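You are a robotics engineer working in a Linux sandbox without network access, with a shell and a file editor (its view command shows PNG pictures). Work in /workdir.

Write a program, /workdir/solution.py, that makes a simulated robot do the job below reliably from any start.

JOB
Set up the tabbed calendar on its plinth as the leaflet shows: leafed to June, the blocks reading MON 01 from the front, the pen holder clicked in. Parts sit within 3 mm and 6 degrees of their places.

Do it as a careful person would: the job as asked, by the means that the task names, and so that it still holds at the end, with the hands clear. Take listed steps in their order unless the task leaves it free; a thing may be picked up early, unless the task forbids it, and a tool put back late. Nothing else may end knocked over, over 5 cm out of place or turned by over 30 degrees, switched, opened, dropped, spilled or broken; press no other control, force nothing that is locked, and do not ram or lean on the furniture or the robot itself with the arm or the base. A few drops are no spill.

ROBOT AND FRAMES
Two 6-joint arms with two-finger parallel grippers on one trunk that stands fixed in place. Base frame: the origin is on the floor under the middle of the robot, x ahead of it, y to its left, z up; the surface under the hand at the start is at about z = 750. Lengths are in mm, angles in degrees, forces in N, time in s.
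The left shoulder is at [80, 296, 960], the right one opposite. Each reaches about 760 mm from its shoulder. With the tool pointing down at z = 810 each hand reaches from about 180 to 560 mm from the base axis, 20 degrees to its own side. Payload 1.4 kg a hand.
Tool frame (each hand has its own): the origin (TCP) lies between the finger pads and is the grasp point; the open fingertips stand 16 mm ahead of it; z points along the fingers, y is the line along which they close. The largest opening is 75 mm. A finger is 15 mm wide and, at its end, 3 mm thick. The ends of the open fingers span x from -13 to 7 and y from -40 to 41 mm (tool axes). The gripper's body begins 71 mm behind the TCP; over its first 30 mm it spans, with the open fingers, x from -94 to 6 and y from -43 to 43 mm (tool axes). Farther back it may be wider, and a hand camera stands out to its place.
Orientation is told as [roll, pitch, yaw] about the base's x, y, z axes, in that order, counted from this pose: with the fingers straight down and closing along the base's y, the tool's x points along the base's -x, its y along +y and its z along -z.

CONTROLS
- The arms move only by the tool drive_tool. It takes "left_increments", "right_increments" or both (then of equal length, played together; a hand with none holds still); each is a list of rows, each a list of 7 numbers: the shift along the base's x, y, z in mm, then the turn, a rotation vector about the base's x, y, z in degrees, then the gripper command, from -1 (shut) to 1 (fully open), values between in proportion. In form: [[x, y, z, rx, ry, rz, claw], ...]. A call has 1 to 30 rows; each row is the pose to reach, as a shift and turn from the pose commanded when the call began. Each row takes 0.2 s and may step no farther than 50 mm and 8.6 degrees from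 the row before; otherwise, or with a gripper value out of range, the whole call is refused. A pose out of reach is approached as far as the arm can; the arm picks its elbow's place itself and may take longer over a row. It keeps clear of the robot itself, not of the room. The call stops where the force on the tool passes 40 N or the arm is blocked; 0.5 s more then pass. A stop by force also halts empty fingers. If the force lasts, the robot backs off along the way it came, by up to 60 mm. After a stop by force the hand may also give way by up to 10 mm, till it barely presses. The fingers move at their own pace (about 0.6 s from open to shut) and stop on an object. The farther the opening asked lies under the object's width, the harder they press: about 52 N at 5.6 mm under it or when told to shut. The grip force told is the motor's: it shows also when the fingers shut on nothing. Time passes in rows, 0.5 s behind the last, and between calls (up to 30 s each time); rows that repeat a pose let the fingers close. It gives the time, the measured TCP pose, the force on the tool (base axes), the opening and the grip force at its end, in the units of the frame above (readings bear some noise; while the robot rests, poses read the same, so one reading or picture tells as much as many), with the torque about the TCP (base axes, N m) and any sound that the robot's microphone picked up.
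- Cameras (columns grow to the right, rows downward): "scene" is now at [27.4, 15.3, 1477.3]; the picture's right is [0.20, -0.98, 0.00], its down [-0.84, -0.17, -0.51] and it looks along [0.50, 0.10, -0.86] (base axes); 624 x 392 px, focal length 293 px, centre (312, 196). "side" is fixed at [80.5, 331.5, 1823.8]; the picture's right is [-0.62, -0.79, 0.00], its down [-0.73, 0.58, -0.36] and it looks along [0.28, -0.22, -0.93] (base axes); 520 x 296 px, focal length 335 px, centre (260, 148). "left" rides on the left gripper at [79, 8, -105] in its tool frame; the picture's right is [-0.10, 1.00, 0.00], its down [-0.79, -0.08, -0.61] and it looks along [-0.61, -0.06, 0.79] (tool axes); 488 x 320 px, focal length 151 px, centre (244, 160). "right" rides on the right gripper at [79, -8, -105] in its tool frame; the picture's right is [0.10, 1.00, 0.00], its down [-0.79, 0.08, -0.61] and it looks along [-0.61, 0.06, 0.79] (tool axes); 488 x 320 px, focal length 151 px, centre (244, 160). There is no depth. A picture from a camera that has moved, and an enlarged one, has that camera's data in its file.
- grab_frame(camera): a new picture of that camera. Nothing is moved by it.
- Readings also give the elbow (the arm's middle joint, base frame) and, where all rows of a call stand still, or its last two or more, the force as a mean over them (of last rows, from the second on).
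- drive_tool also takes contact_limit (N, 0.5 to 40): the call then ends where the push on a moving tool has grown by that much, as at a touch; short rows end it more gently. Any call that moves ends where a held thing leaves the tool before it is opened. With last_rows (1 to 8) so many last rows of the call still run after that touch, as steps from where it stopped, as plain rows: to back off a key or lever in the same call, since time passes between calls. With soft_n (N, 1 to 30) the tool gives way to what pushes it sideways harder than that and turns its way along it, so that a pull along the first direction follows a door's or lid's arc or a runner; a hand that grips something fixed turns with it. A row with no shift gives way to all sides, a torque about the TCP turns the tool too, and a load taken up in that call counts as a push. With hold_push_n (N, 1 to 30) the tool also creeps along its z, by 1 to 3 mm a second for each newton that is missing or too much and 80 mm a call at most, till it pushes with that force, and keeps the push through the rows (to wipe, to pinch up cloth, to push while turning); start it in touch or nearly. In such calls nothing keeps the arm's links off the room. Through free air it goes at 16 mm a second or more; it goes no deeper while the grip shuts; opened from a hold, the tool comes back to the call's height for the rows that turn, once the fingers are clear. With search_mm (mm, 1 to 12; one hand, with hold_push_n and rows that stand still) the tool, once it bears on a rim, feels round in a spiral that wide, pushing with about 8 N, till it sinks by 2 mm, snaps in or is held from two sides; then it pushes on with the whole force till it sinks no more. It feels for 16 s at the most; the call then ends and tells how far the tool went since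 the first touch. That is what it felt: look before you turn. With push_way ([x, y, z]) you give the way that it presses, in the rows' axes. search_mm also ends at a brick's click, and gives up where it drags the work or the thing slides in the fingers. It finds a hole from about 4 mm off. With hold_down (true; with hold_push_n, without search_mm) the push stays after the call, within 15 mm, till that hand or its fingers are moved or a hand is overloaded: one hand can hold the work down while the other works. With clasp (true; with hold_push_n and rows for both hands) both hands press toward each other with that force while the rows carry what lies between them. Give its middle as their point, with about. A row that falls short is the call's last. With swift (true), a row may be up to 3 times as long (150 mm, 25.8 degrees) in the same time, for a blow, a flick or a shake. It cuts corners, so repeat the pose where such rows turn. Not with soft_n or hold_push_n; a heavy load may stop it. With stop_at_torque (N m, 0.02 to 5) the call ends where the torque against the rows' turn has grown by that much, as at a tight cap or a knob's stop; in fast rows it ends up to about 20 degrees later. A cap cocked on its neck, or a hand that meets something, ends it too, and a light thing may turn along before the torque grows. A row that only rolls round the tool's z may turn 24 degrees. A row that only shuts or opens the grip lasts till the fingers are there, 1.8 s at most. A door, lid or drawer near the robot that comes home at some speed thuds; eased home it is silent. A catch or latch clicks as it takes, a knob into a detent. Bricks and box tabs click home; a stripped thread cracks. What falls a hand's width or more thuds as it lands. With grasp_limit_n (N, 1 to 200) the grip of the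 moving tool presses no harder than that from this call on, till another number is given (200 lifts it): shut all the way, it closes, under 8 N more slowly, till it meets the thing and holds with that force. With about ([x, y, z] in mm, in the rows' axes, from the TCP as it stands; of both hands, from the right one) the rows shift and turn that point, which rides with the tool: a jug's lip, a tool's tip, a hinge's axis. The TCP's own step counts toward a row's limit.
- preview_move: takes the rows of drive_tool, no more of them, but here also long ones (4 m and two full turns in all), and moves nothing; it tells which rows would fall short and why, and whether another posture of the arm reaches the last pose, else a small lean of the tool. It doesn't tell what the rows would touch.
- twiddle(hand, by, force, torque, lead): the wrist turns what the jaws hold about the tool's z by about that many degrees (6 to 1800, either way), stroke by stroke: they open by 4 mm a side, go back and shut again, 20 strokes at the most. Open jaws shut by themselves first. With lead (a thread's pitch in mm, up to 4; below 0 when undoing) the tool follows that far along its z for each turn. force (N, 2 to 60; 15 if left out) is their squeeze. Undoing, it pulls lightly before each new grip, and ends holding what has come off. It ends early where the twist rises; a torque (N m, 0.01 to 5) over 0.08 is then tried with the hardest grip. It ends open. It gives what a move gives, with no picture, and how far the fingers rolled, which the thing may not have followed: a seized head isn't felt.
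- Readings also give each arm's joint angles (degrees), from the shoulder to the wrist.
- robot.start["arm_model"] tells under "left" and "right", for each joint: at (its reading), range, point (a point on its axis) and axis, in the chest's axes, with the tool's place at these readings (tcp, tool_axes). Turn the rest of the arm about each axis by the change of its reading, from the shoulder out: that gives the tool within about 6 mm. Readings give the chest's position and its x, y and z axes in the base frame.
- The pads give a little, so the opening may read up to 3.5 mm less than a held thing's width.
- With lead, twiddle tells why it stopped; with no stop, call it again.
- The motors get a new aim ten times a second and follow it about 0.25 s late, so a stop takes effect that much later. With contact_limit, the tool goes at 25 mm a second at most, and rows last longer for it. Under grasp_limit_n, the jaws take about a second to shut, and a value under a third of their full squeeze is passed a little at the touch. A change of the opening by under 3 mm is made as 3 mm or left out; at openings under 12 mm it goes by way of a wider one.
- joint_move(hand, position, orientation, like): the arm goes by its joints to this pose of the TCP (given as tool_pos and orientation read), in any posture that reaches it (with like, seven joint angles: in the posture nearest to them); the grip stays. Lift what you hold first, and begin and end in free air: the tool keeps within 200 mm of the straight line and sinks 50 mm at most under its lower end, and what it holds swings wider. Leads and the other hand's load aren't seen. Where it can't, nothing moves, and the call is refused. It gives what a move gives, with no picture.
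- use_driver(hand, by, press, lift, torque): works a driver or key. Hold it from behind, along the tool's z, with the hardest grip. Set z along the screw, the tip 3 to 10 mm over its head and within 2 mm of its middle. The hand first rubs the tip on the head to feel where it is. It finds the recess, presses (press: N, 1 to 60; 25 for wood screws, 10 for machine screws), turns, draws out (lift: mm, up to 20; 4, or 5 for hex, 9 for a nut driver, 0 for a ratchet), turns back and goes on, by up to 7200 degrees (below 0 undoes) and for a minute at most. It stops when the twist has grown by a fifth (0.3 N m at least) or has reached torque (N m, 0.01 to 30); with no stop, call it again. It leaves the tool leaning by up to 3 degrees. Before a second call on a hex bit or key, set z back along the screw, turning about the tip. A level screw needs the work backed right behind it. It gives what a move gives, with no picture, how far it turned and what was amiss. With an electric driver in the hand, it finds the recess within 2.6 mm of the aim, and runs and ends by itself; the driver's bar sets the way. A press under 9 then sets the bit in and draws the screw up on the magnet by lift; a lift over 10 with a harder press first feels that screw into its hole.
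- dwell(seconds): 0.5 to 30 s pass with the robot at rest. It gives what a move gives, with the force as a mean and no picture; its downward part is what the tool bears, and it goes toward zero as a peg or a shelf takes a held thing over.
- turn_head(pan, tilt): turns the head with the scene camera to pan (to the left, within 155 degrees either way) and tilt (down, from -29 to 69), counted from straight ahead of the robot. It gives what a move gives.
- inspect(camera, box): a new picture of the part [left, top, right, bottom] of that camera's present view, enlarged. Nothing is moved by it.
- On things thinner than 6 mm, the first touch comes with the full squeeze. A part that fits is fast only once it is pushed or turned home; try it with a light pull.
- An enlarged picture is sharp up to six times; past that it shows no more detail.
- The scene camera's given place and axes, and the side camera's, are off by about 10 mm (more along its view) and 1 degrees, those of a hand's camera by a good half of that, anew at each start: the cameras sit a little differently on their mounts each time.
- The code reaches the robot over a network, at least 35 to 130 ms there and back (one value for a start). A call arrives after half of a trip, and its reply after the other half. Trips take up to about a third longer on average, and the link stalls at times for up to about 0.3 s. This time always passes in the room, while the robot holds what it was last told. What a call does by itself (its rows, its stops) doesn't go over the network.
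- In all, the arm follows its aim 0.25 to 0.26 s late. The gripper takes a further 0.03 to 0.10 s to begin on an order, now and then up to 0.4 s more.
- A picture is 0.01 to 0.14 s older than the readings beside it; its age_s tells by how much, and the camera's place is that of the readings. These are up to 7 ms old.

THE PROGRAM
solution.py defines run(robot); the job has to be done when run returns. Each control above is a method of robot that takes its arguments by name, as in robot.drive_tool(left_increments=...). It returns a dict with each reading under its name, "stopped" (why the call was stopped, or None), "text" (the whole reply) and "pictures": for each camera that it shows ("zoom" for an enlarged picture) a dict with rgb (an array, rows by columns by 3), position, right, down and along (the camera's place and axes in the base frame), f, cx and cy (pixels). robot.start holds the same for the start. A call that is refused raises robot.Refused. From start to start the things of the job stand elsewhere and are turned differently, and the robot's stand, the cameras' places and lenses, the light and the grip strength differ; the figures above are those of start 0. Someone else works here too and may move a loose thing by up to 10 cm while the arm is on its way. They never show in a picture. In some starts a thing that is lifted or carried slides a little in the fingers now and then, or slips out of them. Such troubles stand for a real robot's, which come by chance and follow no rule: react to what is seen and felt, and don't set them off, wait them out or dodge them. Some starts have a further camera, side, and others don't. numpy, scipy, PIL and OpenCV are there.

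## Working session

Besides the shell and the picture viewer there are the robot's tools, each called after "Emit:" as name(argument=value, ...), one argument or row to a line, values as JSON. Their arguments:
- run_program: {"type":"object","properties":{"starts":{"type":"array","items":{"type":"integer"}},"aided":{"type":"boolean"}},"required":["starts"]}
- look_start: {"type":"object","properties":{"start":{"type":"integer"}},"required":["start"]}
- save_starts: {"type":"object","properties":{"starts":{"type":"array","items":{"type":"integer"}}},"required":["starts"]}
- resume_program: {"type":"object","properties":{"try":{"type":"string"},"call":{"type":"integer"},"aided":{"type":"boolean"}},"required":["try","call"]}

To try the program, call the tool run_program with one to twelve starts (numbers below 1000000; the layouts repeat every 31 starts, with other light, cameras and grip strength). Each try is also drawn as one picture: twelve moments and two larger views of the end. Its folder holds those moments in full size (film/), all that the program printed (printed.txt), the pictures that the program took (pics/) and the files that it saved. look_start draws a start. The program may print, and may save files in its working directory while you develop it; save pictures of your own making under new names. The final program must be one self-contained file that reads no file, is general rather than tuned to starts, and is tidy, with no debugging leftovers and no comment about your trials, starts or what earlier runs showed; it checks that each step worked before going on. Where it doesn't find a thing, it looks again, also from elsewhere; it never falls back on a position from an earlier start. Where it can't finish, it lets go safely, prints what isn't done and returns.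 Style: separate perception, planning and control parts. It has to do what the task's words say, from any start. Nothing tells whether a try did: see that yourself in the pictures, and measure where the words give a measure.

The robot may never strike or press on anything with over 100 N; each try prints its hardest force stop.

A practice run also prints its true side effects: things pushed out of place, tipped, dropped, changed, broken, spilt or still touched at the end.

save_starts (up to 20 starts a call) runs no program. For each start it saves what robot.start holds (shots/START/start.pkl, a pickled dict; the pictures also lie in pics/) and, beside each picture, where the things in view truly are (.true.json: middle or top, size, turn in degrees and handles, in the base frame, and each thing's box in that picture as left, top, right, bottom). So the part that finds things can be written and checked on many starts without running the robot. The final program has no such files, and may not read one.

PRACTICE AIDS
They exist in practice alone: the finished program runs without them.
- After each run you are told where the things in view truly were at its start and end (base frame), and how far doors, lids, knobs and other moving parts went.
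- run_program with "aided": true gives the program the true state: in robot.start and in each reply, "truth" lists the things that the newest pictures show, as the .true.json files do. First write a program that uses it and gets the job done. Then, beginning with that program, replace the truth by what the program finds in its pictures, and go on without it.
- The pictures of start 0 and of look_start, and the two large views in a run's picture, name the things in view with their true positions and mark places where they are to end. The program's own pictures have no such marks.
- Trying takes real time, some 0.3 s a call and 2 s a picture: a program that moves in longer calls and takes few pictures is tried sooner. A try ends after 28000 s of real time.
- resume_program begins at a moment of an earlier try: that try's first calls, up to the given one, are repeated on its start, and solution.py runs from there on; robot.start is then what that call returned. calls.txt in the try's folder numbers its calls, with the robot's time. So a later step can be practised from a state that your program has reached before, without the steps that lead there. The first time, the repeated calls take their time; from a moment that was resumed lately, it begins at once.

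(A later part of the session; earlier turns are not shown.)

```bash
cd /workdir && cat src/room.py src/plans.py
```

```text
from eyes import *
# ======================================================================
# Planning: what stands in the way, and routes round it
# ======================================================================
FINGER_SECTIONS = ((15, -10, 3), (6, -18, 4), (-3, -25, 6), (-14, -32, 8), (-25, -39, 12),
                   (-36, -47, 17), (-48, -62, 22))


def surface_balls(low, high, spacing):
    """Points on the faces of a box, as balls without a radius."""
    low, high = np.array(low, float), np.array(high, float)
    axes = [np.linspace(a, b, int(np.ceil((b - a) / spacing)) + 1) for a, b in zip(low, high)]
    points = np.array(list(itertools.product(*axes)))
    points = points[((points == low) | (points == high)).any(1)]
    return np.c_[points, np.zeros(len(points))]


def rod_balls(a, b, radius, count):
    return np.c_[np.linspace(a, b, count), np.full(count, radius)]


def moved_balls(frame, balls):
    return np.c_[transform(frame, balls[:, :3]), balls[:, 3]]


def gap_between(some, others):
    return (cdist(some[:, :3], others[:, :3]) - some[:, 3:] - others[:, 3]).min()


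FINGER_BALLS = np.concatenate([surface_balls([low, 0, z], [5, thick, z], 14) for z, low, thick in FINGER_SECTIONS])
PALM_BALLS = np.r_[surface_balls([-94, -43, -101], [6, 43, -60], 15),
                   rod_balls([-44, 0, -110], [-44, 0, -190], 31, 5)]


class Room:
    """Named groups of boxes that an arm has to keep clear of."""

    def __init__(self):
        self.groups = {}

    def add(self, name, frame, *boxes):
        self.groups.setdefault(name, []).extend(
            (frame @ offset(*np.add(low, high) / 2), np.subtract(high, low) / 2) for low, high in boxes)

    def put(self, name, frame, *boxes):
        self.remove(name)
        self.add(name, frame, *boxes)

    def remove(self, *names):
        for name in names:
            self.groups.pop(name, None)

    def gaps(self, balls, ignore=()):
        """For each group, how near these balls (x, y, z, radius) come to it."""
        gaps = {}
        for name, boxes in self.groups.items():
            for frame, half in boxes if name not in ignore else ():
                beyond = np.abs((balls[:, :3] - frame[:3, 3]) @ frame[:3, :3]) - half
                apart = np.sqrt(np.square(np.maximum(beyond, 0)).sum(1)) + np.minimum(beyond.max(1), 0)
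                gaps[name] = min(gaps.get(name, np.inf), (apart - balls[:, 3]).min())
        return gaps


TRUNK = Room()
TRUNK.put("robot", np.eye(4), ([-200, -433, 791], [170, 433, 855]), ([-100, -50, 0], [50, 50, 1600]),
          ([7, 247, 850], [113, 353, 1003]), ([7, -353, 850], [113, -247, 1003]))


class Pilot:
    """Plans one arm's moves so that it, and what it holds, keep clear of the room and the other arm."""

    def __init__(self, hand, camera, room):
        self.hand, self.camera, self.room = hand, camera, room
        self.other = None
        self.load = np.zeros((0, 4))

    def tool_balls(self, opening):
        eye = place_of(self.camera.mount)
        finger = FINGER_BALLS + [0, opening / 2, 0, 0]
        return np.r_[self.load, finger, finger * [1, -1, 1, 1], PALM_BALLS,
                     rod_balls([-15, 0, -125], eye, 9, 8), [[*eye, 19]] * 3]

    def arm_balls(self, joints):
        """The tool's pose, and balls that cover the arm down to its wrist."""
        tool, points, axes = self.hand.chain.links(joints + self.hand.offsets[:6])
        elbow, wrist, heel = points[2], points[3], transform(tool, [-44, 0, -166])
        outward = unit(points[4] - heel)
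        balls = np.r_[rod_balls(points[1], elbow, 45, 5), rod_balls(elbow, wrist, 44, 7),
                      rod_balls(wrist, wrist + 70 * outward, 36, 3), rod_balls(heel, heel + 72 * outward, 34, 4)]
        shift = self.hand.offsets[6:]
        return shifted(tool, shift), balls + [*shift, 0]

    def gaps(self, joints, opening=None, ignore=()):
        tool, arm = self.arm_balls(joints)
        fingers = self.tool_balls(self.hand.opening if opening is None else opening)
        balls = np.r_[moved_balls(tool, fingers), arm[5:]]
        gaps = self.room.gaps(balls, ignore)
        gaps.update(TRUNK.gaps(moved_balls(self.hand.chain.forward(joints) @ inverse(tool), balls)))
        gaps["upper arm"] = gap_between(arm[:5], balls[:len(fingers)]) - 8
        if "other arm" not in ignore:
            gaps["other arm"] = gap_between(self.other.balls(), balls[::-3]) - 10
        return gaps

    def balls(self):
        """A rough cover of the whole arm as it stands."""
        tool, arm = self.arm_balls(self.hand.joints)
        return np.r_[arm, moved_balls(tool, self.tool_balls(self.hand.opening)[::-4])]

    def clearance(self, joints, opening=None, ignore=()):
        return min(self.gaps(joints, opening, ignore).values())

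    def merit(self, poses, opening=None, ignore=(), spare=12.0, gap=15.0):
        """How well the arm can take these poses: 1 with all the joint range and room asked for, under 0 if not."""
        joints, worst = None, 1.0
        for goal in poses:
            joints = self.hand.joints_for(goal, joints)
            if joints is None:
                return -9.0
            worst = min(worst, (self.hand.chain.room(joints) - 3) / spare,
                        (self.clearance(joints, opening, ignore) - 2) / gap)
            if worst < 0:
                break
        return worst

    def best(self, options, poses_of=lambda goal: [goal], **terms):
        """The first of the options with full merit, else the one with the most; None if none will do."""
        chosen, most = None, 0.0
        for option in options:
            merit = self.merit(poses_of(option), **terms)
            if merit > most:
                chosen, most = option, merit
            if most >= 1:
                break
        return chosen

    def viewpoint(self, target, eyes):
        """A free pose with the camera at one of these places, and the target just clear of the fingers."""
        options = []
        for eye in eyes:
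            cameras = [pose(axes_from(target - eye, 0.01 * X - Z) @ rz(roll) @ rx(-26), eye) for roll in range(0, 360, 15)]
            options += sorted((camera @ inverse(self.camera.mount) for camera in cameras), key=self.hand.room_at)[:-7:-1]
        return self.best(options, spare=15, gap=28)

    def stretch_is_clear(self, start, end, needs, ignore):
        """Whether a straight joint move keeps a gap that grows from what is needed at its ends."""
        count = int(np.abs(end - start).max() / 3) + 2
        for share in sorted(np.linspace(0, 1, count + 1)[1:-1], key=lambda each: abs(each - 0.5)):
            need = min(needs[0] + 2 * share * count, needs[1] + 2 * (1 - share) * count, 22)
            if self.clearance(start + (end - start) * share, ignore=ignore) < need:
                return False
        return True

    def route(self, goal, ignore=()):
        """Joint angles to pass through on a free way to this pose, or None."""
        start = self.hand.joints
        end = self.hand.joints_for(goal, start)
        if end is None:
            return None
        first, last = (min(self.clearance(joints, ignore=ignore), 22) - 4 for joints in (start, end))
        if self.stretch_is_clear(start, end, (first, last), ignore):
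            return [end]
        for stops in self.detours(start, end):
            knots, needs = [start, *stops, end], [first] + [22] * len(stops) + [last]
            if all(self.hand.chain.room(stop) > 3 and self.clearance(stop, ignore=ignore) > 22 for stop in stops) \
                    and all(self.stretch_is_clear(*knots[k:k + 2], needs[k:k + 2], ignore) for k in range(len(stops) + 1)):
                return knots[1:]
        return None

    def detours(self, start, end):
        """Lists of stops between two postures, the shorter ways first."""
        chance = np.random.default_rng(0)
        for size in np.linspace(0.2, 1.0, 9):
            for count in (1, 2) * 12:
                stops = []
                for share in [chance.uniform(0.1, 0.9)] if count == 1 else [0.1, 0.9]:
                    joints = start + (end - start) * share
                    tool = self.hand.pose_at(joints)
                    away = size * (chance.normal([-50, 0, 140], 60) - 60 * tool[:3, 2])
                    stops.append(self.hand.chain.solve(shifted(tool, away), joints)[0])
                yield stops

    def go(self, goal, pace=1.0, ignore=()):
        """Takes the hand to this pose through free air. Tells whether it got there."""
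        stops = None if goal is None else self.route(goal, ignore)
        return stops is not None and self.hand.follow(self.hand.path_over(stops, pace))
from room import *
# ======================================================================
# Planning: where things stand, and how the hands take and move them
# ======================================================================


class Layout(Room):
    """The poses of the things on the desk, kept together with the room that they take up."""

    def __init__(self):
        super().__init__()
        self.poses = {}

    def __getitem__(self, name):
        return self.poses[name]

    def note(self, name, frame):
        self.poses[name] = frame
        self.put(name, frame, *SHAPES[name])

    def corners(self, *names):
        """The corners of each box of these things."""
        return [transform(frame, box_corners(-half, half)) for name in names for frame, half in self.groups.get(name, ())]

    def seat(self, name):
        return self["plinth"] @ SEATS[name]

    def note_pad(self, frame):
        """Also closes the desk round the pad: the leaflet behind it, and the odds and ends beside it."""
        self.poses["pad"] = frame
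        self.put("desk", frame, ([-1500, -900, -700], [1500, 900, 0]))
        self.put("surroundings", frame, ([-1500, 205, 0], [1500, 900, 40]), ([500, -170, 0], [1500, 900, 45]),
                 ([-900, -70, 0], [-650, 900, 325]))
        self.put("leaflet", frame @ offset(0, 175, -5) @ pose(rx(-25)), ([-220, 0, 0], [270, 200, 340]))

    def note_standing(self, frame):
        self.note("calendar", frame)
        self.add("calendar", frame @ BACK_BOARD, BACK_BOARD_BOX)


def balls_of(name, grip, spacing=20):
    """A thing as balls in the tool frame, when the tool has this pose in the thing's frame."""
    return moved_balls(inverse(grip), np.concatenate([surface_balls(*box, spacing) for box in SHAPES[name]]))


def tip_at(rotation, place):
    return pose(rotation, place - rotation @ FINGERTIP)


FOOT_OPENING = 58.0
FOOT_POSTURES = [(slant, dip) for dip in (30, 35, 39, 43) for slant in (32, 24)]


def foot_grip(slant, dip=0.0):
    """The left hand on the calendar's lower edge, coming so many degrees from its left and from above."""
    return tip_at(rz(25 - slant) @ rx(-dip) @ rz(-25) @ axes_from(Y, -Z), np.array([-80, FOOT + 19, -4.4]))


def foot_approach(slant, dip):
    """From the front, till the lower finger is under the edge that overhangs the riser; then up."""
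    under = shifted(foot_grip(slant, dip), [0, 6 - 0.4 * dip, -23.5]) @ offset(y=-FOOT_OPENING / 2)
    return [shifted(under, way * rz(-slant) @ Y + up * Z) for way, up in ((-45, 60), (-28, 0), (0, 0), (15, 60), (15, 145))]


def ring_grip(x=10.0, y=-2.0, z=-1.0, slant=50.0, lean=35.0):
    """The right hand on the calendar's rings, coming from the right; x, y and z place its fingertips."""
    return tip_at(rx(lean) @ rz(-slant) @ axes_from(-Y, Z), np.array([x, y, z]))


RING_LOOKS = (ring_grip(20, -50, -3, 15, 85) @ offset(z=-150), ring_grip(125, -60, 85))
RING_APPROACH = (ring_grip(50, 35, 60), ring_grip(30, 40, 20), ring_grip(10, 25))


def handover_poses():
    """Poses of the calendar in which the left hand may offer it."""
    for roll, height, y, x, yaw in itertools.product((20, 35), (960, 1000), (50, 0, 100), (460, 420, 380), (-130, -140, -120)):
        yield pose(rz(yaw) @ ry(roll), [x, y, height]) @ offset(y=85)


def leaf_pose(month, posture, angle, beside=0.0):
    """The shut fingers behind a month's tab, in the standing calendar's frame, with its leaf at this angle."""
    side = 1 - 2 * (month % 2)
    yaw, pitch = (np.interp(angle, (5, 80), ends) for ends in zip(posture, (30, 15)))
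    rotation = STANDING[:3, :3].T @ axes_from(rz(-side * yaw) @ ry(-side * pitch) @ X * -side, side * Z)
    touch = [np.interp(angle, (0, 50, 90, 166), values)
             for values in ((4.5, 4.5, -22, -23), (0, 5 * side, 5 * side, 0), (-4, -4, -2, -2))]
    tab = rx(-angle) @ [side * (TAB_END - 1 + beside), tab_corners(month)[:, 1].mean(), 2]
    return pose(rotation, tab - rotation @ touch)


def leaf_stroke(month, posture):
    """The hand's poses for turning one leaf: ready, beside the tab, behind it, over the top and away."""
    behind = np.degrees(10 / tab_corners(month)[:, 1].mean())
    steps = [(22, 45), (behind, 28), *((angle, 0) for angle in np.r_[behind, 4:198:8]), (180, 45)]
    return [leaf_pose(month, posture, *step) for step in steps]


LEAF_POSTURES = [(yaw, pitch) for pitch in (22, 29, 36) for yaw in (35, 45, 25, 15)]


def rib_grip(way, lean):
    """A fingertip in each of the plinth's grooves."""
    depth = RECESS_DEPTH - 8 * np.sin(np.radians(abs(lean)))
    return tip_at(ry(lean) @ rz(way) @ TOOL_DOWN, GROOVES.mean(0) * Y - depth * Z)


RIB_GRIPS = [rib_grip(way, lean) for lean in (0, 9, -9, 16, -16) for way in (0, 180)]


def plinth_ways(layout):
    """Ways to turn the plinth toward the robot, as lists of its poses; the fuller turns come first.

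    It is turned where it stands if there is room, else drawn from under the calendar and turned in the air.
    """
    start, pad = layout["plinth"], layout["pad"]
    body = balls_of("plinth", np.eye(4))
    askew = abs(wrap(yaw_of(start) - yaw_of(pad)))

    def free(frames):
        return all(min(layout.gaps(moved_balls(frame, body), ("plinth", "desk")).values()) > 6 for frame in frames)

    def raised(frame):
        """Up, and toward the robot where nothing stands in the way."""
        rises = ([shifted(frame, share * (62 * Z - back * pad[:3, 1])) for share in (0.1, 0.4, 0.7, 1)] for back in (35, 15, 0))
        return next(filter(free, rises), [None])[-1]

    slides = (shifted(start, right * pad[:3, 0]) for right in range(0, 70, 10))
    slid = next((frame for frame in slides if raised(frame) is not None), None)
    rise = None if slid is None else [shifted(start, 6 * Z), shifted(slid, 6 * Z), raised(slid)]
    for short, y, x, sign in itertools.product((0, 5, 20, 45, 80), (25, 5, -15, -40), (37, 15, 60), (1, -1)):
        end = pad @ pose(rz(sign * short), [x, y, PLINTH_TOP - PAD_TOP])
        if short < askew - 4 and free([end]):
            low = [shifted(nudged(start, share * difference(end, start)), 6 * Z) for share in np.linspace(0, 1, 7)]
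            if free(low[1:]):
                yield [*low, end]
            angle, above = wrap(yaw_of(end) - yaw_of(start)), raised(end)
            for whole in (angle, angle - 360 * np.sign(angle)) if rise and above is not None else ():
                turning = [pose(rz(yaw_of(start) + part), transform(pad, [35, min(y - 25, -15), 80])) for part in np.linspace(0, whole, 9)]
                yield [*rise, *turning, above, shifted(end, 6 * Z), end]


CALENDAR_FEET = np.array([[x, FOOT, -3] for x in (-70, 70)] + [transform(BACK_BOARD, [0, FOOT - HINGE[1], -3])])
CALENDAR_WAIST = np.array([[x, FOOT / 2, 0] for x in (-50, 50)])


def seating_error(calendar, points=CALENDAR_FEET):
    """How far (mm) these points of the calendar are from their places, given its pose in the plinth's frame."""
    return float(np.linalg.norm(transform(calendar, points) - transform(STANDING, points), axis=1).max())


def in_grooves(calendar):
    return bool((np.abs(transform(calendar, CALENDAR_FEET) - transform(STANDING, CALENDAR_FEET)) < [7, 6, 2.6]).all())


LOW_THINGS = ("desk", "plinth", "rack", *BLOCK_SIZES)
BLOCK_GRIPS = [tip_at(axes_from(z, y), 1.5 * z) for axis in np.eye(3) for y in (axis, -axis)
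               for z in turn(np.outer(range(0, 360, 15), y)) @ np.roll(axis, 1)]
BLOCK_TWISTS = [pose(rx(lean) @ rz(yaw), abs(lean) / 2.5 * Z) for lean in (0, 15, -15) for yaw in (0, 14, -14, 28, -28)]
LEAVING_SPARE = 6.0


def hover_for(name):
    return 70.0 if name == "pen" else 45.0


def opening_for(name, grip, spare=0.0):
    width = np.abs(grip[:3, 1]) @ BLOCK_SIZES[name] if name in BLOCK_SIZES else 2 * SHAPES[name][-1][1][0]
    return min(float(width) + spare, FULL_OPENING)


def grip_merit(pilot, name, frame, grip, spare):
    """As Pilot.merit, for taking or leaving a small part in this pose; an upright hand counts for more."""
    goal = frame @ grip
    tilt = angle_between(goal[:3, 2], -Z)
    if tilt > 52 or abs(goal[2, 1]) > 0.45:
        return -9.0
    opening = opening_for(name, grip, spare)
    merit = pilot.merit([goal, shifted(goal, hover_for(name) * Z)], opening, (name, *LOW_THINGS), spare=22, gap=18)
    if merit > 0:
        merit = min(merit, pilot.clearance(pilot.hand.joints_for(goal), opening, (name,)) / 4)
    return merit * (1 - tilt / 200)


class Move:
    """How a small part is taken and where it goes.

    grip is the hand's pose in the part's frame, once the part is turned by twist where it stands:
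    a round part is only thought so, a block is turned by the closing fingers. The part ends at the
    pose end in the frame of base, which is the plinth or the pad.
    """

    def __init__(self, name, arm, grip, twist, base, end):
        self.name, self.arm, self.grip, self.twist, self.base, self.end = name, arm, grip, twist, base, end


def twisted(frame, twist):
    return shifted(twist @ pose(frame), place_of(frame))


def taking_spare(name, twist=np.eye(4)):
    return 16 + 0.4 * length(rotvec_of(twist)) if name in BLOCK_SIZES else 24


def resting_poses(layout, name):
    """Poses in which a block may be put down on the pad for a new grip, the upright ones first."""
    spots = transform(layout["pad"], [[x, y, 15] for x in range(-350, 400, 40) for y in range(-110, 60, 40)])
    free = [spot for spot in spots if min(layout.gaps(np.array([[*spot, 62]]), (name, "desk")).values()) > 0]
    free.sort(key=lambda spot: length(spot - place_of(layout[name])) + 0.5 * abs(spot[0] - 400))
    for lying in [np.eye(3), rx(90), rx(-90)] + ([] if name == "weekday" else [ry(90), ry(-90)]):
        for spot, yaw in itertools.product(free[:7:3], range(0, 360, 30)):
            yield pose(rz(yaw) @ lying, spot)


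def plan_block_move(layout, arms, name):
    """A block's next move: into its pocket, or onto the pad where no one grip does for both ends."""
    def usable(frame, holds, spare):
        merits = {(arm, k): grip_merit(arm, name, frame, BLOCK_GRIPS[k], spare) for arm, k in holds}
        return {hold: merit for hold, merit in merits.items() if merit > least}

    def shared(first, second):
        return max(first.keys() & second.keys(), key=lambda hold: min(first[hold], second[hold]), default=None)

    every = list(itertools.product(arms, range(len(BLOCK_GRIPS))))
    for least, twist in itertools.product((0.35, 0.0), BLOCK_TWISTS):
        start = usable(twisted(layout[name], twist), every, taking_spare(name, twist))
        end = start and usable(layout.seat(name), every, LEAVING_SPARE)
        if end and (hold := shared(start, end)):
            return Move(name, hold[0], BLOCK_GRIPS[hold[1]], twist, "plinth", SEATS[name])
        for stop in resting_poses(layout, name) if end else ():
            hold = shared(start, usable(stop, start, taking_spare(name)))
            if hold and (tilt_of(layout[name]) - tilt_of(stop) > 45 or usable(stop, end, taking_spare(name))):
                return Move(name, hold[0], BLOCK_GRIPS[hold[1]], twist, "pad", inverse(layout["pad"]) @ stop)
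    return None


def plan_rod_move(layout, arms, name):
    """The move of the holder or the pen into its seat."""
    def best_twist(arm, frame, grip):
        twists = [pose(turn(angle * frame[:3, 2])) for angle in range(0, 360, 15)]
        merits = [grip_merit(arm, name, twisted(frame, twist), grip, taking_spare(name)) for twist in twists]
        return max(merits), twists[np.argmax(merits)]

    options = []
    for arm, tilt in itertools.product(arms, (0, 15, -15, 30, -30, 45, -45)):
        rotation = ry(tilt) @ TOOL_DOWN
        grip = pose(rotation, {"holder": 38, "pen": 92}[name] * Z - rotation @ [-4, 0, 4])
        (first, twist), (second, last) = (best_twist(arm, frame, grip) for frame in (layout[name], layout.seat(name)))
        options.append((min(first, second), Move(name, arm, grip, twist, "plinth", twisted(SEATS[name], last))))
    merit, move = max(options, key=lambda each: each[0])
    return move if merit > 0 else None


def off_seat(name, frame):
    """By how many mm and degrees a part, given in the plinth's frame, misses its seat."""
    turned = length(rotvec_of(frame)) if name in BLOCK_SIZES else tilt_of(frame)
    return length(place_of(frame) - place_of(SEATS[name])), turned
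```

```bash
cd /workdir && cat src/cell.py src/job.py
```

```text
from plans import *
# ======================================================================
# Control: the robot at its desk
# ======================================================================


class Trouble(Exception):
    """A step did not work."""


def need(condition, what):
    if not condition:
        raise Trouble(what)


class Arm(Pilot):
    """A hand with its camera and its planner."""

    def __init__(self, link, name, room):
        hand = Hand(link, name)
        super().__init__(hand, HandCamera(hand), room)
        self.name, self.side = name, 1 if name == "left" else -1
        self.rest = pose(TOOL_DOWN, [250, self.side * 490, 1010])

    def park(self):
        return length(difference(self.rest, self.hand.pose)) < 25 or self.go(self.rest)

    def sight(self, model, guess, least, slack=0.0, hidden=()):
        """As Camera.sight, for a part that may have moved by slack (mm)."""
        doubt = self.hand.doubt_at(place_of(guess)) + slack * np.array([1, 1, 0.3, 0.1, 0.1, 0.4])
        return self.camera.sight(model, guess, doubt, least, hidden)

    def close_in(self, grip, before, within=1.0):
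        """Comes to rest exactly on the pose before a grip, then goes straight on to the grip."""
        hand = self.hand
        need(hand.glide(before, pace=0.6), f"the {self.name} hand was held up")
        hand.settle(before, within=np.multiply(within, FINE), tries=4)
        need(hand.glide(grip, pace=0.3), f"the {self.name} hand was held up")
        hand.settle(grip, within=np.multiply(1.5 * within, FINE), tries=2)

    def holds(self, width, leeway=2.5):
        return abs(self.hand.opening - width) < leeway

    def let_go(self, opening, back=50.0):
        self.hand.relax()
        self.hand.open_to(opening)
        self.load = self.load[:0]
        self.hand.glide(self.hand.pose @ offset(z=-back), pace=0.5)

    def telling_pose(self, target, chance):
        """Of some free poses that show the target, the one that tells most about the joints' offsets."""
        options = []
        for _ in range(60):
            yaw, pitch, roll = chance.uniform([-15, 10, -85], [85, 55, 85]) * [-self.side, -1, 1]
            goal = self.camera.aimed(rz(yaw) @ ry(pitch) @ rz(roll) @ TOOL_DOWN, target, chance.uniform(260, 320))
            if self.merit([goal], spare=14, gap=55) >= 1:
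                spread = self.hand.spread_at(self.hand.joints_for(goal), place_of(goal))
                travel = np.abs(self.hand.joints_for(goal) - self.hand.joints).max()
                options.append((np.linalg.slogdet(spread)[1] - travel / 250, goal))
        return max(options, key=lambda option: option[0])[1] if options else None

    def calibrate(self, plinth, hidden=()):
        """Learns the camera's mount and the joints' offsets by looking at the plinth from several sides."""
        chance = np.random.default_rng(1)
        measured, looks = self.camera.measure_mount(), 0
        for _ in range(10):
            goal = self.telling_pose(place_of(plinth), chance)
            if goal is not None and self.go(goal):
                measured = measured or self.camera.measure_mount()
                seen = self.sight(PLINTH_EDGES, plinth, 0.65, hidden=hidden)
                if measured and seen is not None:
                    self.hand.learn_offsets(seen, plinth)
                    looks += 1
            if looks == 5:
                break
        need(looks >= 3, f"the {self.name} hand could not see the plinth")
from cell import *
# ======================================================================
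# The job, step by step
# ======================================================================
RIB_WIDTH, BOARDS_WIDTH, RINGS_WIDTH = 70.6, 4.0, 11.4


class Job:
    def __init__(self, robot):
        self.link, self.layout = Link(robot), Layout()
        self.head = Camera(self.link, "scene")
        self.left, self.right = self.arms = [Arm(self.link, name, self.layout) for name in ("left", "right")]
        self.left.other, self.right.other = self.right, self.left
        self.front, self.tabs, self.month = None, None, 0

    def park(self):
        for arm in self.arms:
            arm.park()

    def calendar_corners(self):
        return transform(self.layout["calendar"], box_corners(*CALENDAR_BOX))

    def calibrate(self):
        for arm in self.arms:
            arm.calibrate(self.layout["plinth"], [self.calendar_corners()])
            arm.park()

    # ---- the plinth ----

    def plan_plinth_turn(self):
        def suits(arm, grip, frames):
            return arm.merit([frame @ grip for frame in frames], FULL_OPENING, ("plinth",), spare=3, gap=5) >= 1

        start = self.layout["plinth"]
        holds = [(arm, grip) for grip in RIB_GRIPS for arm in self.arms if suits(arm, grip, [start, shifted(start, 25 * Z)])]
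        for way in plinth_ways(self.layout):
            for arm, grip in holds:
                if suits(arm, grip, way[::-1]):
                    return arm, grip, way
        raise Trouble("there is no room to turn the plinth")

    def turn_plinth(self):
        arm, grip, way = self.plan_plinth_turn()
        hand, plinth = arm.hand, self.layout["plinth"]
        hand.open_to(FULL_OPENING)
        homeward = unit((hand.chain.points[0] - place_of(plinth)) * [1, 1, 0])
        above = [shifted(plinth @ grip, 60 * Z + way * homeward) for way in (0, 20, 40, 60)]
        need(arm.go(arm.best(above, spare=15)), "the plinth is out of reach")
        seen = arm.sight(PLINTH_EDGES, plinth, 0.6, hidden=[self.calendar_corners()])
        need(seen is not None, "the plinth is not where it was")
        arm.close_in(shifted(seen @ grip, 2 * Z), shifted(seen @ grip, 12 * Z))
        hand.lean(-10 * Z, rows=3)
        for force in (10, 200):
            hand.open_to(0, grasp_limit_n=force)
        need(arm.holds(RIB_WIDTH), "the fingers missed the plinth's grooves")
        way = [frame @ grip for frame in way]
        for goals, pace in ((way[:1], 0.3), (way[1:2], 0.3), (way[2:3], 0.3), (way[3:-2], 0.7), (way[-2:-1], 0.4)):
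            hand.glide(*goals, pace=pace)
            need(arm.holds(RIB_WIDTH), "the plinth slipped from the fingers")
            hand.settle(goals[-1], within=np.full(6, 2.5), tries=3)
        hand.glide(way[-1], pace=0.1, learn=False)
        hand.lean(-10 * Z, rows=3)
        arm.let_go(FULL_OPENING, 70)
        self.layout.note("plinth", way[-1] @ inverse(grip))

    # ---- step 1: the calendar into the grooves ----

    def lift_calendar(self):
        """Takes the lying calendar by its lower edge. Gives the left hand's pose in the calendar's frame."""
        arm, hand, lying = self.left, self.left.hand, self.layout["calendar"]
        looks = [lying @ pose(rx(20) @ rz(yaw) @ TOOL_DOWN, [-30, -150, 150]) for yaw in (60, 90, 30)]
        need(arm.go(arm.best(looks)), "the calendar is out of reach")
        lying = arm.sight(self.front, lying, 0.7, slack=10)
        need(lying is not None, "the calendar is not where it was")
        posture = arm.best(FOOT_POSTURES, lambda each: [lying @ at for at in foot_approach(*each)],
                           opening=FOOT_OPENING, ignore=("calendar", "riser", "desk"), spare=8, gap=9)
        need(posture is not None, "the calendar's lower edge is out of reach")
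        ready, before, grip, *lift = foot_approach(*posture)
        hand.open_to(FOOT_OPENING)
        need(arm.go(lying @ ready), "the calendar is out of reach")
        lying = arm.sight(self.front, lying, 0.45)
        need(lying is not None, "the calendar is not where it was")
        arm.close_in(lying @ grip, lying @ before, within=2)
        hand.open_to(0, grasp_limit_n=200)
        hand.glide(*[lying @ at for at in lift], pace=0.4)
        need(arm.holds(BOARDS_WIDTH), "the left hand missed the calendar")
        self.layout.remove("calendar")
        arm.load = balls_of("calendar", foot_grip(posture[0]))
        return foot_grip(posture[0])

    def take_by_rings(self, calendar, looks):
        """Closes the right hand on the rings. Gives its pose in the calendar's frame."""
        arm, hand = self.right, self.right.hand
        hand.open_to(50)
        for look, slack in zip(looks, (10, 4)):
            need(arm.go(calendar @ look), "the calendar's rings are out of reach")
            calendar = arm.sight(self.front, calendar, 0.5, slack)
            need(calendar is not None, "the right hand can't see the calendar")
        hand.glide(*[calendar @ at for at in RING_APPROACH[:-1]], pace=0.6)
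        arm.close_in(calendar @ ring_grip(), calendar @ RING_APPROACH[-1])
        grip = inverse(calendar) @ hand.pose
        hand.open_to(0, grasp_limit_n=200)
        need(arm.holds(RINGS_WIDTH), "the right hand missed the calendar's rings")
        return grip

    def hand_over(self, foot):
        """Passes the calendar to the right hand. Once its lower edge is let go, its back board swings out."""
        left, right = self.arms
        offers = (each for each in handover_poses() if right.merit(
            [each @ at for at in (*RING_LOOKS, *RING_APPROACH, ring_grip())], 50, ("other arm",), spare=8) >= 1)
        offer = left.best(offers, lambda each: [each @ foot], spare=8)
        need(offer is not None and left.go(offer @ foot, pace=0.6), "there is no room to pass the calendar over")
        left.hand.settle(offer @ foot, within=np.full(6, 3.0), tries=2)
        need(left.holds(BOARDS_WIDTH), "the calendar slipped from the left hand")
        grip = self.take_by_rings(left.hand.pose @ inverse(foot), RING_LOOKS)
        left.let_go(40, 70)
        right.load = np.r_[balls_of("calendar", grip), moved_balls(inverse(grip) @ BACK_BOARD, surface_balls(*BACK_BOARD_BOX, 20))]
        left.park()
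        return grip

    def watch_calendar(self, calendar):
        """The pose of the upright calendar in the plinth's frame, as the left hand sees the two."""
        arm, plinth = self.left, self.layout["plinth"]
        view = arm.camera.look(np.r_[transform(plinth, PLINTH_CORNERS), transform(calendar, TENT_CORNERS)], 14)
        front = locate(view, self.front, calendar, (8, 8, 8, 2, 2, 2), 0.6)
        view.hide(transform(front.frame, TENT_CORNERS))
        base = locate(view, PLINTH_EDGES, plinth, arm.hand.doubt_at(place_of(plinth)))
        need(front.support > 0.5 and base.support > 0.55, "the left hand can't see the calendar over the plinth")
        return inverse(base.frame) @ front.frame

    def set_in_grooves(self, grip, height):
        """Lowers the calendar from this height while the left hand watches it, and lets it go."""
        left, right = self.arms
        hand, plinth = right.hand, self.layout["plinth"]
        left.hand.open_to(0)
        eyes = transform(plinth, [[-240, -170, 190], [-260, -150, 220], [-200, -200, 220]])
        need(left.go(left.viewpoint(transform(plinth, [-30, 10, 45]), eyes)), "the left hand can't get a view")
        for _ in range(8):
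            goal = shifted(plinth @ STANDING @ grip, height * Z)
            hand.glide(goal, pace=0.2)
            hand.settle(goal, transform(inverse(grip), [0, FOOT, -40]), (0.8, 0.8, 1.5, 0.8, 0.5, 0.5), tries=5)
            need(right.holds(RINGS_WIDTH), "the calendar slipped from the right hand")
            seen = self.watch_calendar(hand.pose @ inverse(grip))
            grip = inverse(plinth @ seen) @ hand.pose
            lowered = shifted(seen, -height * Z)
            if height == 3 and seating_error(lowered, CALENDAR_WAIST) < 1.6 and in_grooves(lowered):
                break
            height = 3 if height <= 12 and seating_error(lowered) < 3 else 12
        hand.glide(shifted(plinth @ STANDING @ grip, -1.5 * Z), pace=0.08, learn=False)
        right.let_go(34)
        self.layout.note_standing(plinth @ STANDING)

    def stand_calendar(self):
        grip = self.hand_over(self.lift_calendar())
        above = shifted(self.layout["plinth"] @ STANDING @ grip, 45 * Z)
        need(self.right.go(above, pace=0.5), "there is no way to the plinth")
        self.set_in_grooves(grip, 25)

    def seat_calendar_anew(self):
        calendar = self.layout["calendar"]
        height = 3 if in_grooves(inverse(self.layout["plinth"]) @ calendar) else 12
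        grip = self.take_by_rings(calendar, RING_LOOKS[1:])
        if height > 3:
            self.right.hand.glide(shifted(self.right.hand.pose, height * Z), pace=0.2)
        self.set_in_grooves(grip, height)

    def inspect_calendar(self):
        """Measures the standing calendar and its plinth, and reads the month off the first tab in front.

        Gives the calendar's pose in the plinth's frame.
        """
        self.park()
        plinth, calendar = self.layout["plinth"], self.layout["calendar"]
        view = self.head.look(np.r_[transform(plinth, PLINTH_CORNERS), transform(calendar, TENT_CORNERS)], 10)
        model = calendar_edges(JUNE)
        model.prints = self.tabs[JUNE:]
        front = locate(view, model, calendar, (6, 6, 2, 2, 2, 3)).frame
        in_front = [month for month in range(12) if tab_shows(view, self.tabs, front, month)]
        need(len(in_front) > 3, "the calendar is not to be seen on its plinth")
        if in_front[0] != self.month:
            self.month, self.front = in_front[0], printed_calendar(view, front, in_front[0])
        view.hide(transform(front, TENT_CORNERS))
        base = locate(view, PLINTH_EDGES, plinth, (5, 5, 0.3, 0.1, 0.1, 2))
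        need(base.support > 0.5, "the plinth is not where it was")
        self.layout.note("plinth", base.frame)
        self.layout.note_standing(front)
        return inverse(base.frame) @ front

    # ---- step 2: leafing ----

    def turn_leaf(self, month):
        """Lifts one leaf by its tab and lets it fall behind; the right hand takes the tabs on the right."""
        arm = self.left if month % 2 else self.right
        hand, calendar = arm.hand, self.layout["calendar"]
        posture = arm.best(LEAF_POSTURES, lambda each: [calendar @ at for at in leaf_stroke(month, each)],
                           opening=0, ignore=("calendar",), spare=8, gap=9)
        need(posture is not None, "a tab is out of reach")
        ready, beside, behind, *over, away = leaf_stroke(month, posture)
        hand.open_to(0)
        need(arm.go(calendar @ ready), "there is no way to a tab")
        calendar = arm.sight(self.front, calendar, 0.45)
        need(calendar is not None, f"the {arm.name} hand can't see the tabs")
        arm.close_in(calendar @ behind, calendar @ beside, within=1.5)
        hand.glide(*[calendar @ at for at in over])
        hand.glide(calendar @ away)

    # ---- steps 3 to 5: the blocks, the holder and the pen ----

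    def sight_part(self, arm, name):
        """A small part's pose as a hand sees it from near by, or None."""
        layout, guess = self.layout, self.layout[name]
        if name in BLOCK_SIZES:
            doubt = arm.hand.doubt_at(place_of(guess)) + [2, 2, 0, 1, 1, 3]
            fit, _ = locate_block(arm.camera.look_for(BLOCK_EDGES[name], guess, doubt), name, guess, doubt)
            return fit.frame if fit.support > 0.55 else None
        rack = arm.sight(RACK_EDGES, layout["rack"], 0.5)
        if rack is None:
            return None
        return arm.camera.sight(PART_EDGES[name], rack @ inverse(layout["rack"]) @ guess, (1, 1, 0.5, 2, 2, 0.1), 0.45)

    def take(self, move):
        """Picks a part up. Tells False, with the part's pose put right, if it lies otherwise than was thought."""
        arm, hand, name, grip = move.arm, move.arm.hand, move.name, move.grip
        guess, up = self.layout[name], hover_for(name) * Z
        hand.open_to(opening_for(name, grip, taking_spare(name, move.twist)))
        need(arm.go(shifted(twisted(guess, move.twist) @ grip, up)), f"there is no way to the {name}")
        seen = self.sight_part(arm, name)
        need(seen is not None, f"the {name} is not where it was")
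        if (np.abs(difference(seen, guess)) > [15, 15, 10, 15, 15, 15]).any():
            self.layout.note(name, seen)
            return False
        goal = twisted(seen, move.twist) @ grip
        arm.close_in(goal, shifted(goal, 0.55 * up), within=1.5)
        hand.open_to(0, grasp_limit_n=200)
        hand.glide(shifted(goal, up), pace=0.3)
        need(arm.holds(opening_for(name, grip) - 1), f"the fingers missed the {name}")
        self.layout.remove(name)
        arm.load = balls_of(name, grip, 10)
        return True

    def sight_plinth(self, move, grip, guess, doubt):
        """The plinth's pose as seen past the part in the hand."""
        arm = move.arm
        held = transform(arm.hand.pose @ inverse(grip), box_corners(*SHAPES[move.name][-1]))
        return arm.camera.sight(FINE_PLINTH_EDGES, guess, doubt, 0.5, [held, *self.layout.corners("calendar", *SEATS)])

    def bring(self, move, height):
        """Brings the held part to rest this high over its place. Gives the hand's pose for that place."""
        arm, hand, name = move.arm, move.arm.hand, move.name
        base, above = self.layout[move.base], hover_for(name) * Z
        need(arm.go(shifted(base @ move.end @ move.grip, above), pace=0.7), f"there is no way for the {name}")
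        hand.settle(shifted(base @ move.end @ move.grip, above), within=np.full(6, 2.0), tries=2)
        need(arm.holds(opening_for(name, move.grip) - 1), f"the {name} slipped from the fingers")
        grip = arm.camera.measure_grip(PART_EDGES[name], move.grip)
        need(grip is not None, f"the {name} is not to be seen in the hand")
        foot = place_of(inverse(grip))
        if move.base == "plinth":
            base = self.sight_plinth(move, grip, base, (4, 4, 1.5, 0.7, 0.7, 1.2))
            need(base is not None, "the plinth is not where it was")
            hand.glide(shifted(base @ move.end @ grip, (height + 4) * Z), pace=0.25)
            hand.settle(shifted(base @ move.end @ grip, (height + 4) * Z), foot, tries=4)
            nearer = self.sight_plinth(move, grip, base, (1, 1, 0.5, 0.3, 0.3, 0.4))
            base = base if nearer is None else nearer
        hand.glide(shifted(base @ move.end @ grip, height * Z), pace=0.25)
        hand.settle(shifted(base @ move.end @ grip, height * Z), foot)
        return base @ move.end @ grip

    def leave(self, move):
        arm, hand = move.arm, move.arm.hand
        hand.relax()
        hand.open_to(opening_for(move.name, move.grip, LEAVING_SPARE if move.name in BLOCK_SIZES else 20))
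        arm.load = arm.load[:0]
        hand.glide(shifted(hand.pose, hover_for(move.name) * Z), pace=0.3)
        self.layout.note(move.name, self.layout[move.base] @ move.end)

    def move_block(self, name):
        move = plan_block_move(self.layout, self.arms[::-1], name)
        need(move is not None, f"the {name} block is out of reach")
        move.arm.other.park()
        if self.take(move):
            hand = move.arm.hand
            goal = self.bring(move, 7)
            hand.glide(shifted(goal, -1 * Z), pace=0.08, learn=False)
            hand.lean(-3 * Z)
            self.leave(move)

    def move_rod(self, name):
        move = plan_rod_move(self.layout, self.arms[::-1], name)
        need(move is not None, f"the {name} is out of reach")
        move.arm.other.park()
        if self.take(move):
            hand = move.arm.hand
            goal = self.bring(move, 12 if name == "holder" else 44)
            hand.glide(goal, pace=0.06, learn=False)
            for _ in range(8 if name == "holder" else 2):
                hand.lean(-3 * Z)
            self.leave(move)
```

```bash
cd /workdir && cat dev/lab3.py dev/mock.py dev/offroom.py dbg; cat /tmp/sp.py /tmp/pl.py
```

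```text
import sys; sys.path.insert(0,'/workdir/src'); sys.path.insert(0,'/workdir/dev')
import pickle,os,time,traceback
import job as _job,cell as _cell,eyes as _eyes,vision as _vision,arms as _arms
from job import *
np.set_printoptions(precision=1,suppress=True,linewidth=200)
LOG=open('log.txt','a') if '/runs/' in os.getcwd() else sys.stdout
def log(*a,**k): print(*a,file=LOG,flush=True,**k)
def truth(link,name,k=0):
    t=[t for t in link.readings.get('truth',[]) if t['name']==name]
    return t[k] if len(t)>k else None
def tr(link,*names):
    for t in link.readings.get('truth',[]):
        if any(n in t['name'] for n in names): log('   T',t['name'],t['centre'],t.get('yaw',''),t.get('tilt',''),t.get('now',''))
def draw(view,pairs,scale=1.5):
    im=cv2.resize(view.rgb.astype(np.uint8)[:,:,::-1],None,fx=scale,fy=scale,interpolation=cv2.INTER_CUBIC)
    for model,T in pairs:
        _,px,_,_=edge_pieces(view,model,T)
        for a,b in px: cv2.line(im,tuple(((a*scale-.5)*16).astype(int)),tuple(((b*scale-.5)*16).astype(int)),(0,255,0),1,cv2.LINE_AA,4)
    return im
_n=[0]
def snap(view,*pairs,tag='',**more):
    _n[0]+=1;cv2.imwrite(f'dbg_{_n[0]:03d}_{tag}.png',draw(view,pairs))
    pickle.dump(dict(rgb=view.rgb.astype(np.uint8),f=view.focal,cx=view.centre[0],cy=view.centre[1],camera=view.camera,free=view.free,**more),open(f'view_{_n[0]:03d}.pkl','wb'))
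def load_view(path):
    d=pickle.load(open(path,'rb'));v=View(d,d['camera']);v.free=d['free'];return v,d
_locate=_vision.locate
def traced(view,model,guess,doubt,*a,**k):
    fit=_locate(view,model,guess,doubt,*a,**k);f=sys._getframe(1);who=f.f_code.co_name
    while who in('sight','locate_block','sight_plinth'): f=f.f_back;who=f.f_code.co_name
    snap(view,(model,fit.frame),tag=who,guess=guess,frame=fit.frame,doubt=doubt)
    log(f' [{_n[0]}]',who,round(fit.support,2),fit.count,difference(fit.frame,guess),'sp',fit.spread[:3]);return fit
if '/runs/' in os.getcwd():
    for m in list(sys.modules.values()):
        if getattr(m,'locate',None) is _locate: m.locate=traced
    _send=Hand.send
    def send(s,aims,**o):
        r=_send(s,aims,**o)
        if s.halted: log('  HALT',s.name,s.halted,s.link.readings.get(s.halted,''),s.joints)
        return r
    Hand.send=send
def fill(lay,ts):
    cubes=['white','red'];F=lambda t,dz=0:pose(rz(t['yaw']),np.array(t['centre'])+[0,0,dz])
    for t in ts:
        n=t['name']
        if n=='calendar plinth': lay.note('plinth',F(t,9))
        if n=='tabbed calendar': C=F(t)@offset(0,81.5,1);lay.note('calendar',C);lay.note('riser',C)
        if n=='date cube' and cubes: lay.note(cubes.pop(0),F(t))
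        if n=='weekday block': lay.note('weekday',F(t))
        if n=='pen holder': lay.note('holder',F(t,-28));lay.note('rack',F(t,-52)@offset(28))
        if n=='desk pen': lay.note('pen',F(t,-67))
    lay.note_pad(lay['rack']@offset(-300,-100,0))
def aided_survey(j):
    for a in j.arms: a.hand.swing(a.rest)
    snap(j.head.look(),tag='survey',truth=j.link.readings['truth']);fill(j.layout,j.link.readings['truth']);P=j.layout['plinth']
    v=j.head.look(transform(P,PLINTH_CORNERS),20);f=locate(v,PLINTH_EDGES,P,(20,20,20,1.5,1.5,2));j.head.pose=P@inverse(f.frame)@j.head.pose
    for x in (-280,0,290): snap(j.head.look(transform(j.layout['pad'],box_corners([x-190,-215,0],[x+190,215,40])),0),tag='tile',truth=j.link.readings['truth'])
    C=j.layout['calendar'];v=j.head.look(transform(C,box_corners(*CALENDAR_BOX)),12);j.front=printed_calendar(v,locate(v,CALENDAR_EDGES,C,(8,8,4,1,1,3)).frame,0);j.tabs=j.front.prints[:12]
    for k in('holder','weekday','white','red'):
        if k in j.layout.poses: snap(j.head.look(transform(j.layout[k],box_corners(*SHAPES[k][0])),25),tag=k,truth=j.link.readings['truth'])
def save(j,name):
    r=j.link.robot;j.link.robot=None;j.link.readings.pop('pictures',None);pickle.dump(j,open(name+'.pkl','wb'));j.link.robot=r
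    log('saved',name,'clock',j.link.readings['clock'],'call',r._n-1)
def load(robot,path):
    j=pickle.load(open(path,'rb'));j.link.robot=robot;j.link.readings.update(robot.start);return j
def peek(j,*names):
    j.head.look(transform(j.layout['plinth'],box_corners([-200,-130,-20],[220,130,220])));tr(j.link,*names)
if '/runs/' in os.getcwd():
    TRACE=open('trace.txt','a');_call=Link.call
    def call(s,control,**a):
        r=_call(s,control,**a)
        if control not in('inspect','grab_frame'):
            h='left' if 'left_increments' in a else 'right';R=s.readings;f=sys._getframe(1);names=[]
            while f and len(names)<6:
                if f.f_code.co_name not in('send','follow','run','<module>'): names.append(f.f_code.co_name)
                if f.f_code.co_name=='run': break
                f=f.f_back
            print(s.robot._n-1,R['clock'],h[0],len(a.get(h+'_increments',[])),'/'.join(names[:3][::-1]),R[h+'_tool_pos'],R[h+'_orientation'],'w',R[h+'_gripper_width'],R[h+'_grip_force'],'F',R[h+'_force'],r.get('stopped') or '',*[f'{k}:{r[k]}' for k in r if k not in s.robot.start and k not in('stopped','text','pictures','truth')],file=TRACE,flush=True)
        return r
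    Link.call=call
    _settle=Hand.settle
    def settle(s,goal,point=None,*a,**k):
        r=_settle(s,goal,point,*a,**k);c=offset(*(FINGERTIP if point is None else point));print('   settled',r,difference(goal@c,s.pose@c),file=TRACE,flush=True);return r
    Hand.settle=settle
def autopsy(j,e):
    print('TROUBLE',e);log(*[l for l in traceback.format_exc().split('\n') if 'File' in l or 'rror' in l or 'Trouble' in l],sep='\n')
    for a in j.arms: snap(a.camera.look(),tag='end_'+a.name);log(a.name,a.hand.opening)
    save(j,'failed')
if '/runs/' in os.getcwd():
    JL=open('joints.txt','a');_send2=Hand.send
    def send2(s,aims,**o):
        q0=s.joints;r=_send2(s,aims,**o);q=s.joints;a=s.chain.solve(s.aim,q)[0];b=s.chain.solve(aims[-2],q)[0] if len(aims)>1 else q0
        print(s.link.robot._n-1,int(s.name=='left'),len(aims),int(r),round(s.opening,1),*np.r_[q0,q,a,b,s.leads.ravel()].round(3),file=JL,flush=True);return r
    Hand.send=send2
"""./py dev/mock.py START... : dry run of solution.py on a kinematic robot; every fit returns its guess."""
import sys,os,pickle,runpy,json,time
os.makedirs('/tmp/runs/mock',exist_ok=True);os.chdir('/tmp/runs/mock')
for f in os.listdir('.'): os.remove(f)
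sys.path[:0]=['/workdir/src','/workdir/dev']
import vision
vision.locate=lambda view,model,guess,*a,**k: vision.Fit(guess,1.0,100,vision.np.zeros(6))
from lab3 import *
import lab3
from offroom import truths
lab3.snap=lambda *a,**k:None
import job
job.tab_shows=lambda view,prints,frame,month: month>=getattr(job,'MONTH',0)
_tl=Job.turn_leaf
def tl(s,m): _tl(s,m);job.MONTH=m+1
Job.turn_leaf=tl
Arm.holds=lambda *a,**k:True
class Mock:
    class Refused(Exception): pass
    def __init__(s,n):
        s.start=pickle.load(open(f'/workdir/shots/{n}/start.pkl','rb'));s.start['truth']=truths(n);s._n=1;s.n=n
        s.link=Link(s);s.h={k:Hand(s.link,k) for k in('left','right')};s.q={k:h.joints for k,h in s.h.items()};s.aim={k:h.aim for k,h in s.h.items()};s.r=s.link.readings
    def reply(s,**k):
        s._n+=1;return dict(s.r,stopped=None,**k)
    def grab_frame(s,camera): return s.reply()
    def inspect(s,camera,box): return s.reply(pictures={'zoom':s.start['pictures'][camera]})
    def turn_head(s,pan,tilt): return s.reply()
    def dwell(s,seconds): return s.reply()
    def drive_tool(s,**a):
        for k,h in s.h.items():
            rows=a.get(k+'_increments')
            if rows:
                json.dumps(a);R=np.array(rows);D=np.diff(np.r_[np.zeros((1,7)),R],axis=0)
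                assert len(R)<=30 and np.linalg.norm(D[:,:3],axis=1).max()<=50 and abs(R[:,6]).max()<=1
                for row in R:
                    g=nudged(s.aim[k],row);q,_=h.chain.solve(g,s.q[k]);s.q[k]=np.clip(s.q[k],q-h.DEAD_BAND,q+h.DEAD_BAND)
                s.aim[k]=g;T=h.chain.forward(s.q[k]);s.r[k+'_tool_pos']=T[:3,3];s.r[k+'_orientation']=Rotation.from_matrix(T[:3,:3]@TOOL_DOWN).as_euler('xyz',degrees=True)
                s.r[k+'_joint angles']=np.insert(s.q[k],2,0);s.r[k+'_gripper_width']=(R[-1,6]+1)*37.5;s.r['clock']=round(s.r['clock']+.2*len(R)+.6,1)
        return s.reply()
lab3.MOCK=True
for n in sys.argv[1:]:
    job.MONTH=0;t=time.time();m=Mock(int(n));runpy.run_path('/workdir/solution.py')['run'](m);print('mock',n,'clock',m.r['clock'],'calls',m._n,f'cpu {time.time()-t:.0f}')
import sys; sys.path.insert(0,'/workdir/src')
import pickle,os,json
from cell import *
np.set_printoptions(precision=1,suppress=True,linewidth=200)
class FakeRobot:
    def __init__(s,n): s.start=pickle.load(open(f'/workdir/shots/{n}/start.pkl','rb'))
def truths(n):
    out=[]
    for c in ('scene','side','left','right'):
        f=f'/workdir/shots/{n}/pics/000_{c}.true.json'
        if os.path.exists(f):
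            for t in json.load(open(f))['things']:
                if not any(o['name']==t['name'] and o['centre']==t['centre'] for o in out): out.append(t)
    return out
def fill(lay,ts):
    cubes=['white','red'];F=lambda t,dz=0:pose(rz(t['yaw']),np.array(t['centre'])+[0,0,dz])
    for t in ts:
        n=t['name']
        if n=='calendar plinth': lay.note('plinth',F(t,9))
        if n=='tabbed calendar': C=F(t)@offset(0,81.5,1);lay.note('calendar',C);lay.note('riser',C)
        if n=='date cube' and cubes: lay.note(cubes.pop(0),F(t))
        if n=='weekday block': lay.note('weekday',F(t))
        if n=='pen holder': lay.note('holder',F(t,-28));lay.note('rack',F(t,-52)@offset(28))
        if n=='desk pen': lay.note('pen',F(t,-67))
    lay.note_pad(lay['rack']@offset(-300,-100,0))
_r0=FakeRobot(0)
def world(n):
    _lk=Link(_r0);lay=Layout();fill(lay,truths(n));L,R=Arm(_lk,'left',lay),Arm(_lk,'right',lay);L.other,R.other=R,L
    for a in(L,R): put(a,a.rest)
    return lay,L,R
def put(a,T):
    h=a.hand;j=h.joints_for(T);r=h.link.readings;r[a.name+'_tool_pos']=T[:3,3];r[a.name+'_orientation']=Rotation.from_matrix(T[:3,:3]@TOOL_DOWN).as_euler('xyz',degrees=True);r[a.name+'_joint angles']=np.insert(j,2,0)
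def why(a,poses,opening=None,ignore=()):
    out=[];j=None
    for T in poses:
        j=a.hand.joints_for(T,j)
        if j is None: out.append('unreach');continue
        g=a.gaps(j,opening,ignore);k=min(g,key=g.get);c=a.hand.chain
        out.append(f"{k}:{g[k]:.0f}/J{np.minimum(j-c.low,c.high-j).argmin()+1}:{c.room(j):.0f}")
    return ' '.join(out)
#!/bin/bash
# dbg RUNDIR cols scale patterns...
r=$(ls -d /workdir/runs/$1*|head -1); c=$2; s=$3; shift 3; rm -f /tmp/a.png; f=""
if [ $# -eq 0 ]; then f=$(ls $r/dbg_*.png); else for n in "$@"; do f="$f $(ls $r/$n*.png)"; done; fi
echo $f | sed "s#$r/##g"; python3 /workdir/mont.py /tmp/a.png $c $s $f
from offroom import *
import time
H={'pad':755,'plinth':773,'calendar':797,'rack':755,'weekday':770,'white':770,'red':770}
for n in range(20):
    lay,L,R=world(n);p=FakeRobot(n).start['pictures']['scene'];v=View(p,given_camera(p));t=time.time()
    ts=json.load(open(f'shots/{n}/pics/000_scene.true.json'))['things']
    d=[(np.array(t['box']).reshape(2,2).mean(0)-v.project(np.array(t['centre'],float))) for t in ts if 'box' in t and t['name'] in('date cube','weekday block','pen holder')]
    v.centre=v.centre+np.mean(d,0)
    g=Patch.GRID[::2,::2]+755*Z;c=v.colours(g)[v.shows(v.project(g))];lum=c.sum(1);lo,hi=np.percentile(lum,[80,96]);white=np.median(c[(lum>lo)&(lum<hi)],0)
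    out=[]
    for k,P in PATCHES.items():
        if k not in lay.poses: continue
        ok=lambda pts:(np.abs(transform(inverse(lay['pad']),pts)[...,:2]-[20,20])<[500,215]).all(-1)
        if k in BLOCK_SIZES and k=='weekday':
            for c in lay.corners('calendar','rack','pen','leaflet'): v.hide(c,1)
        S=list(P.spots(v,H[k],white,ok,6));T=lay[k]@offset(*P.middle)
        e=[length((place_of(s)-place_of(T))[:2]) for s in S];i=next((i for i,x in enumerate(e) if x<25),int(np.argmin(e))) if e else -1
        out.append(f"{k[:4]} #{i} {e[i]:.0f}mm"+(f" {wrap(yaw_of(S[i])-yaw_of(T),180):.0f}°" if k not in('white','red') else '') if e else k+' none')
    print(n,' | '.join(out),f'{time.time()-t:.1f}s')
from offroom import *
import time
for n in map(int,sys.argv[1:]):
    lay,L,R=world(n);lay.note('plinth',lay['pad']@offset(37,28,18)) if n in(2,12,15) else None
    lay.note_standing(lay['plinth']@STANDING);out=[];t=time.time()
    for k in('weekday','white','red','holder','pen'):
        if k not in lay.poses: continue
        for _ in range(4):
            m=(plan_block_move if k in BLOCK_SIZES else plan_rod_move)(lay,(R,L),k)
            if m is None: out.append(k+' NONE');break
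            a,g=m.arm,m.grip;e=lay[m.base]@m.end
            out.append(f"{k[:3]}:{a.name[0]}{'xyz'[abs(g[:3,1]).argmax()]}{angle_between((e@g)[:3,2],-Z):.0f}{'*' if m.base=='pad' else ''}{f'~{rotvec_of(m.twist).round()}' if length(rotvec_of(m.twist))>1 and k in BLOCK_SIZES else ''} {grip_merit(a,k,twisted(lay[k],m.twist),g,16):.1f}/{grip_merit(a,k,e,g,6):.1f}")
            lay.note(k,e)
            if m.base=='plinth': break
    print(n,' | '.join(out),f'{time.time()-t:.0f}s',flush=True)
```

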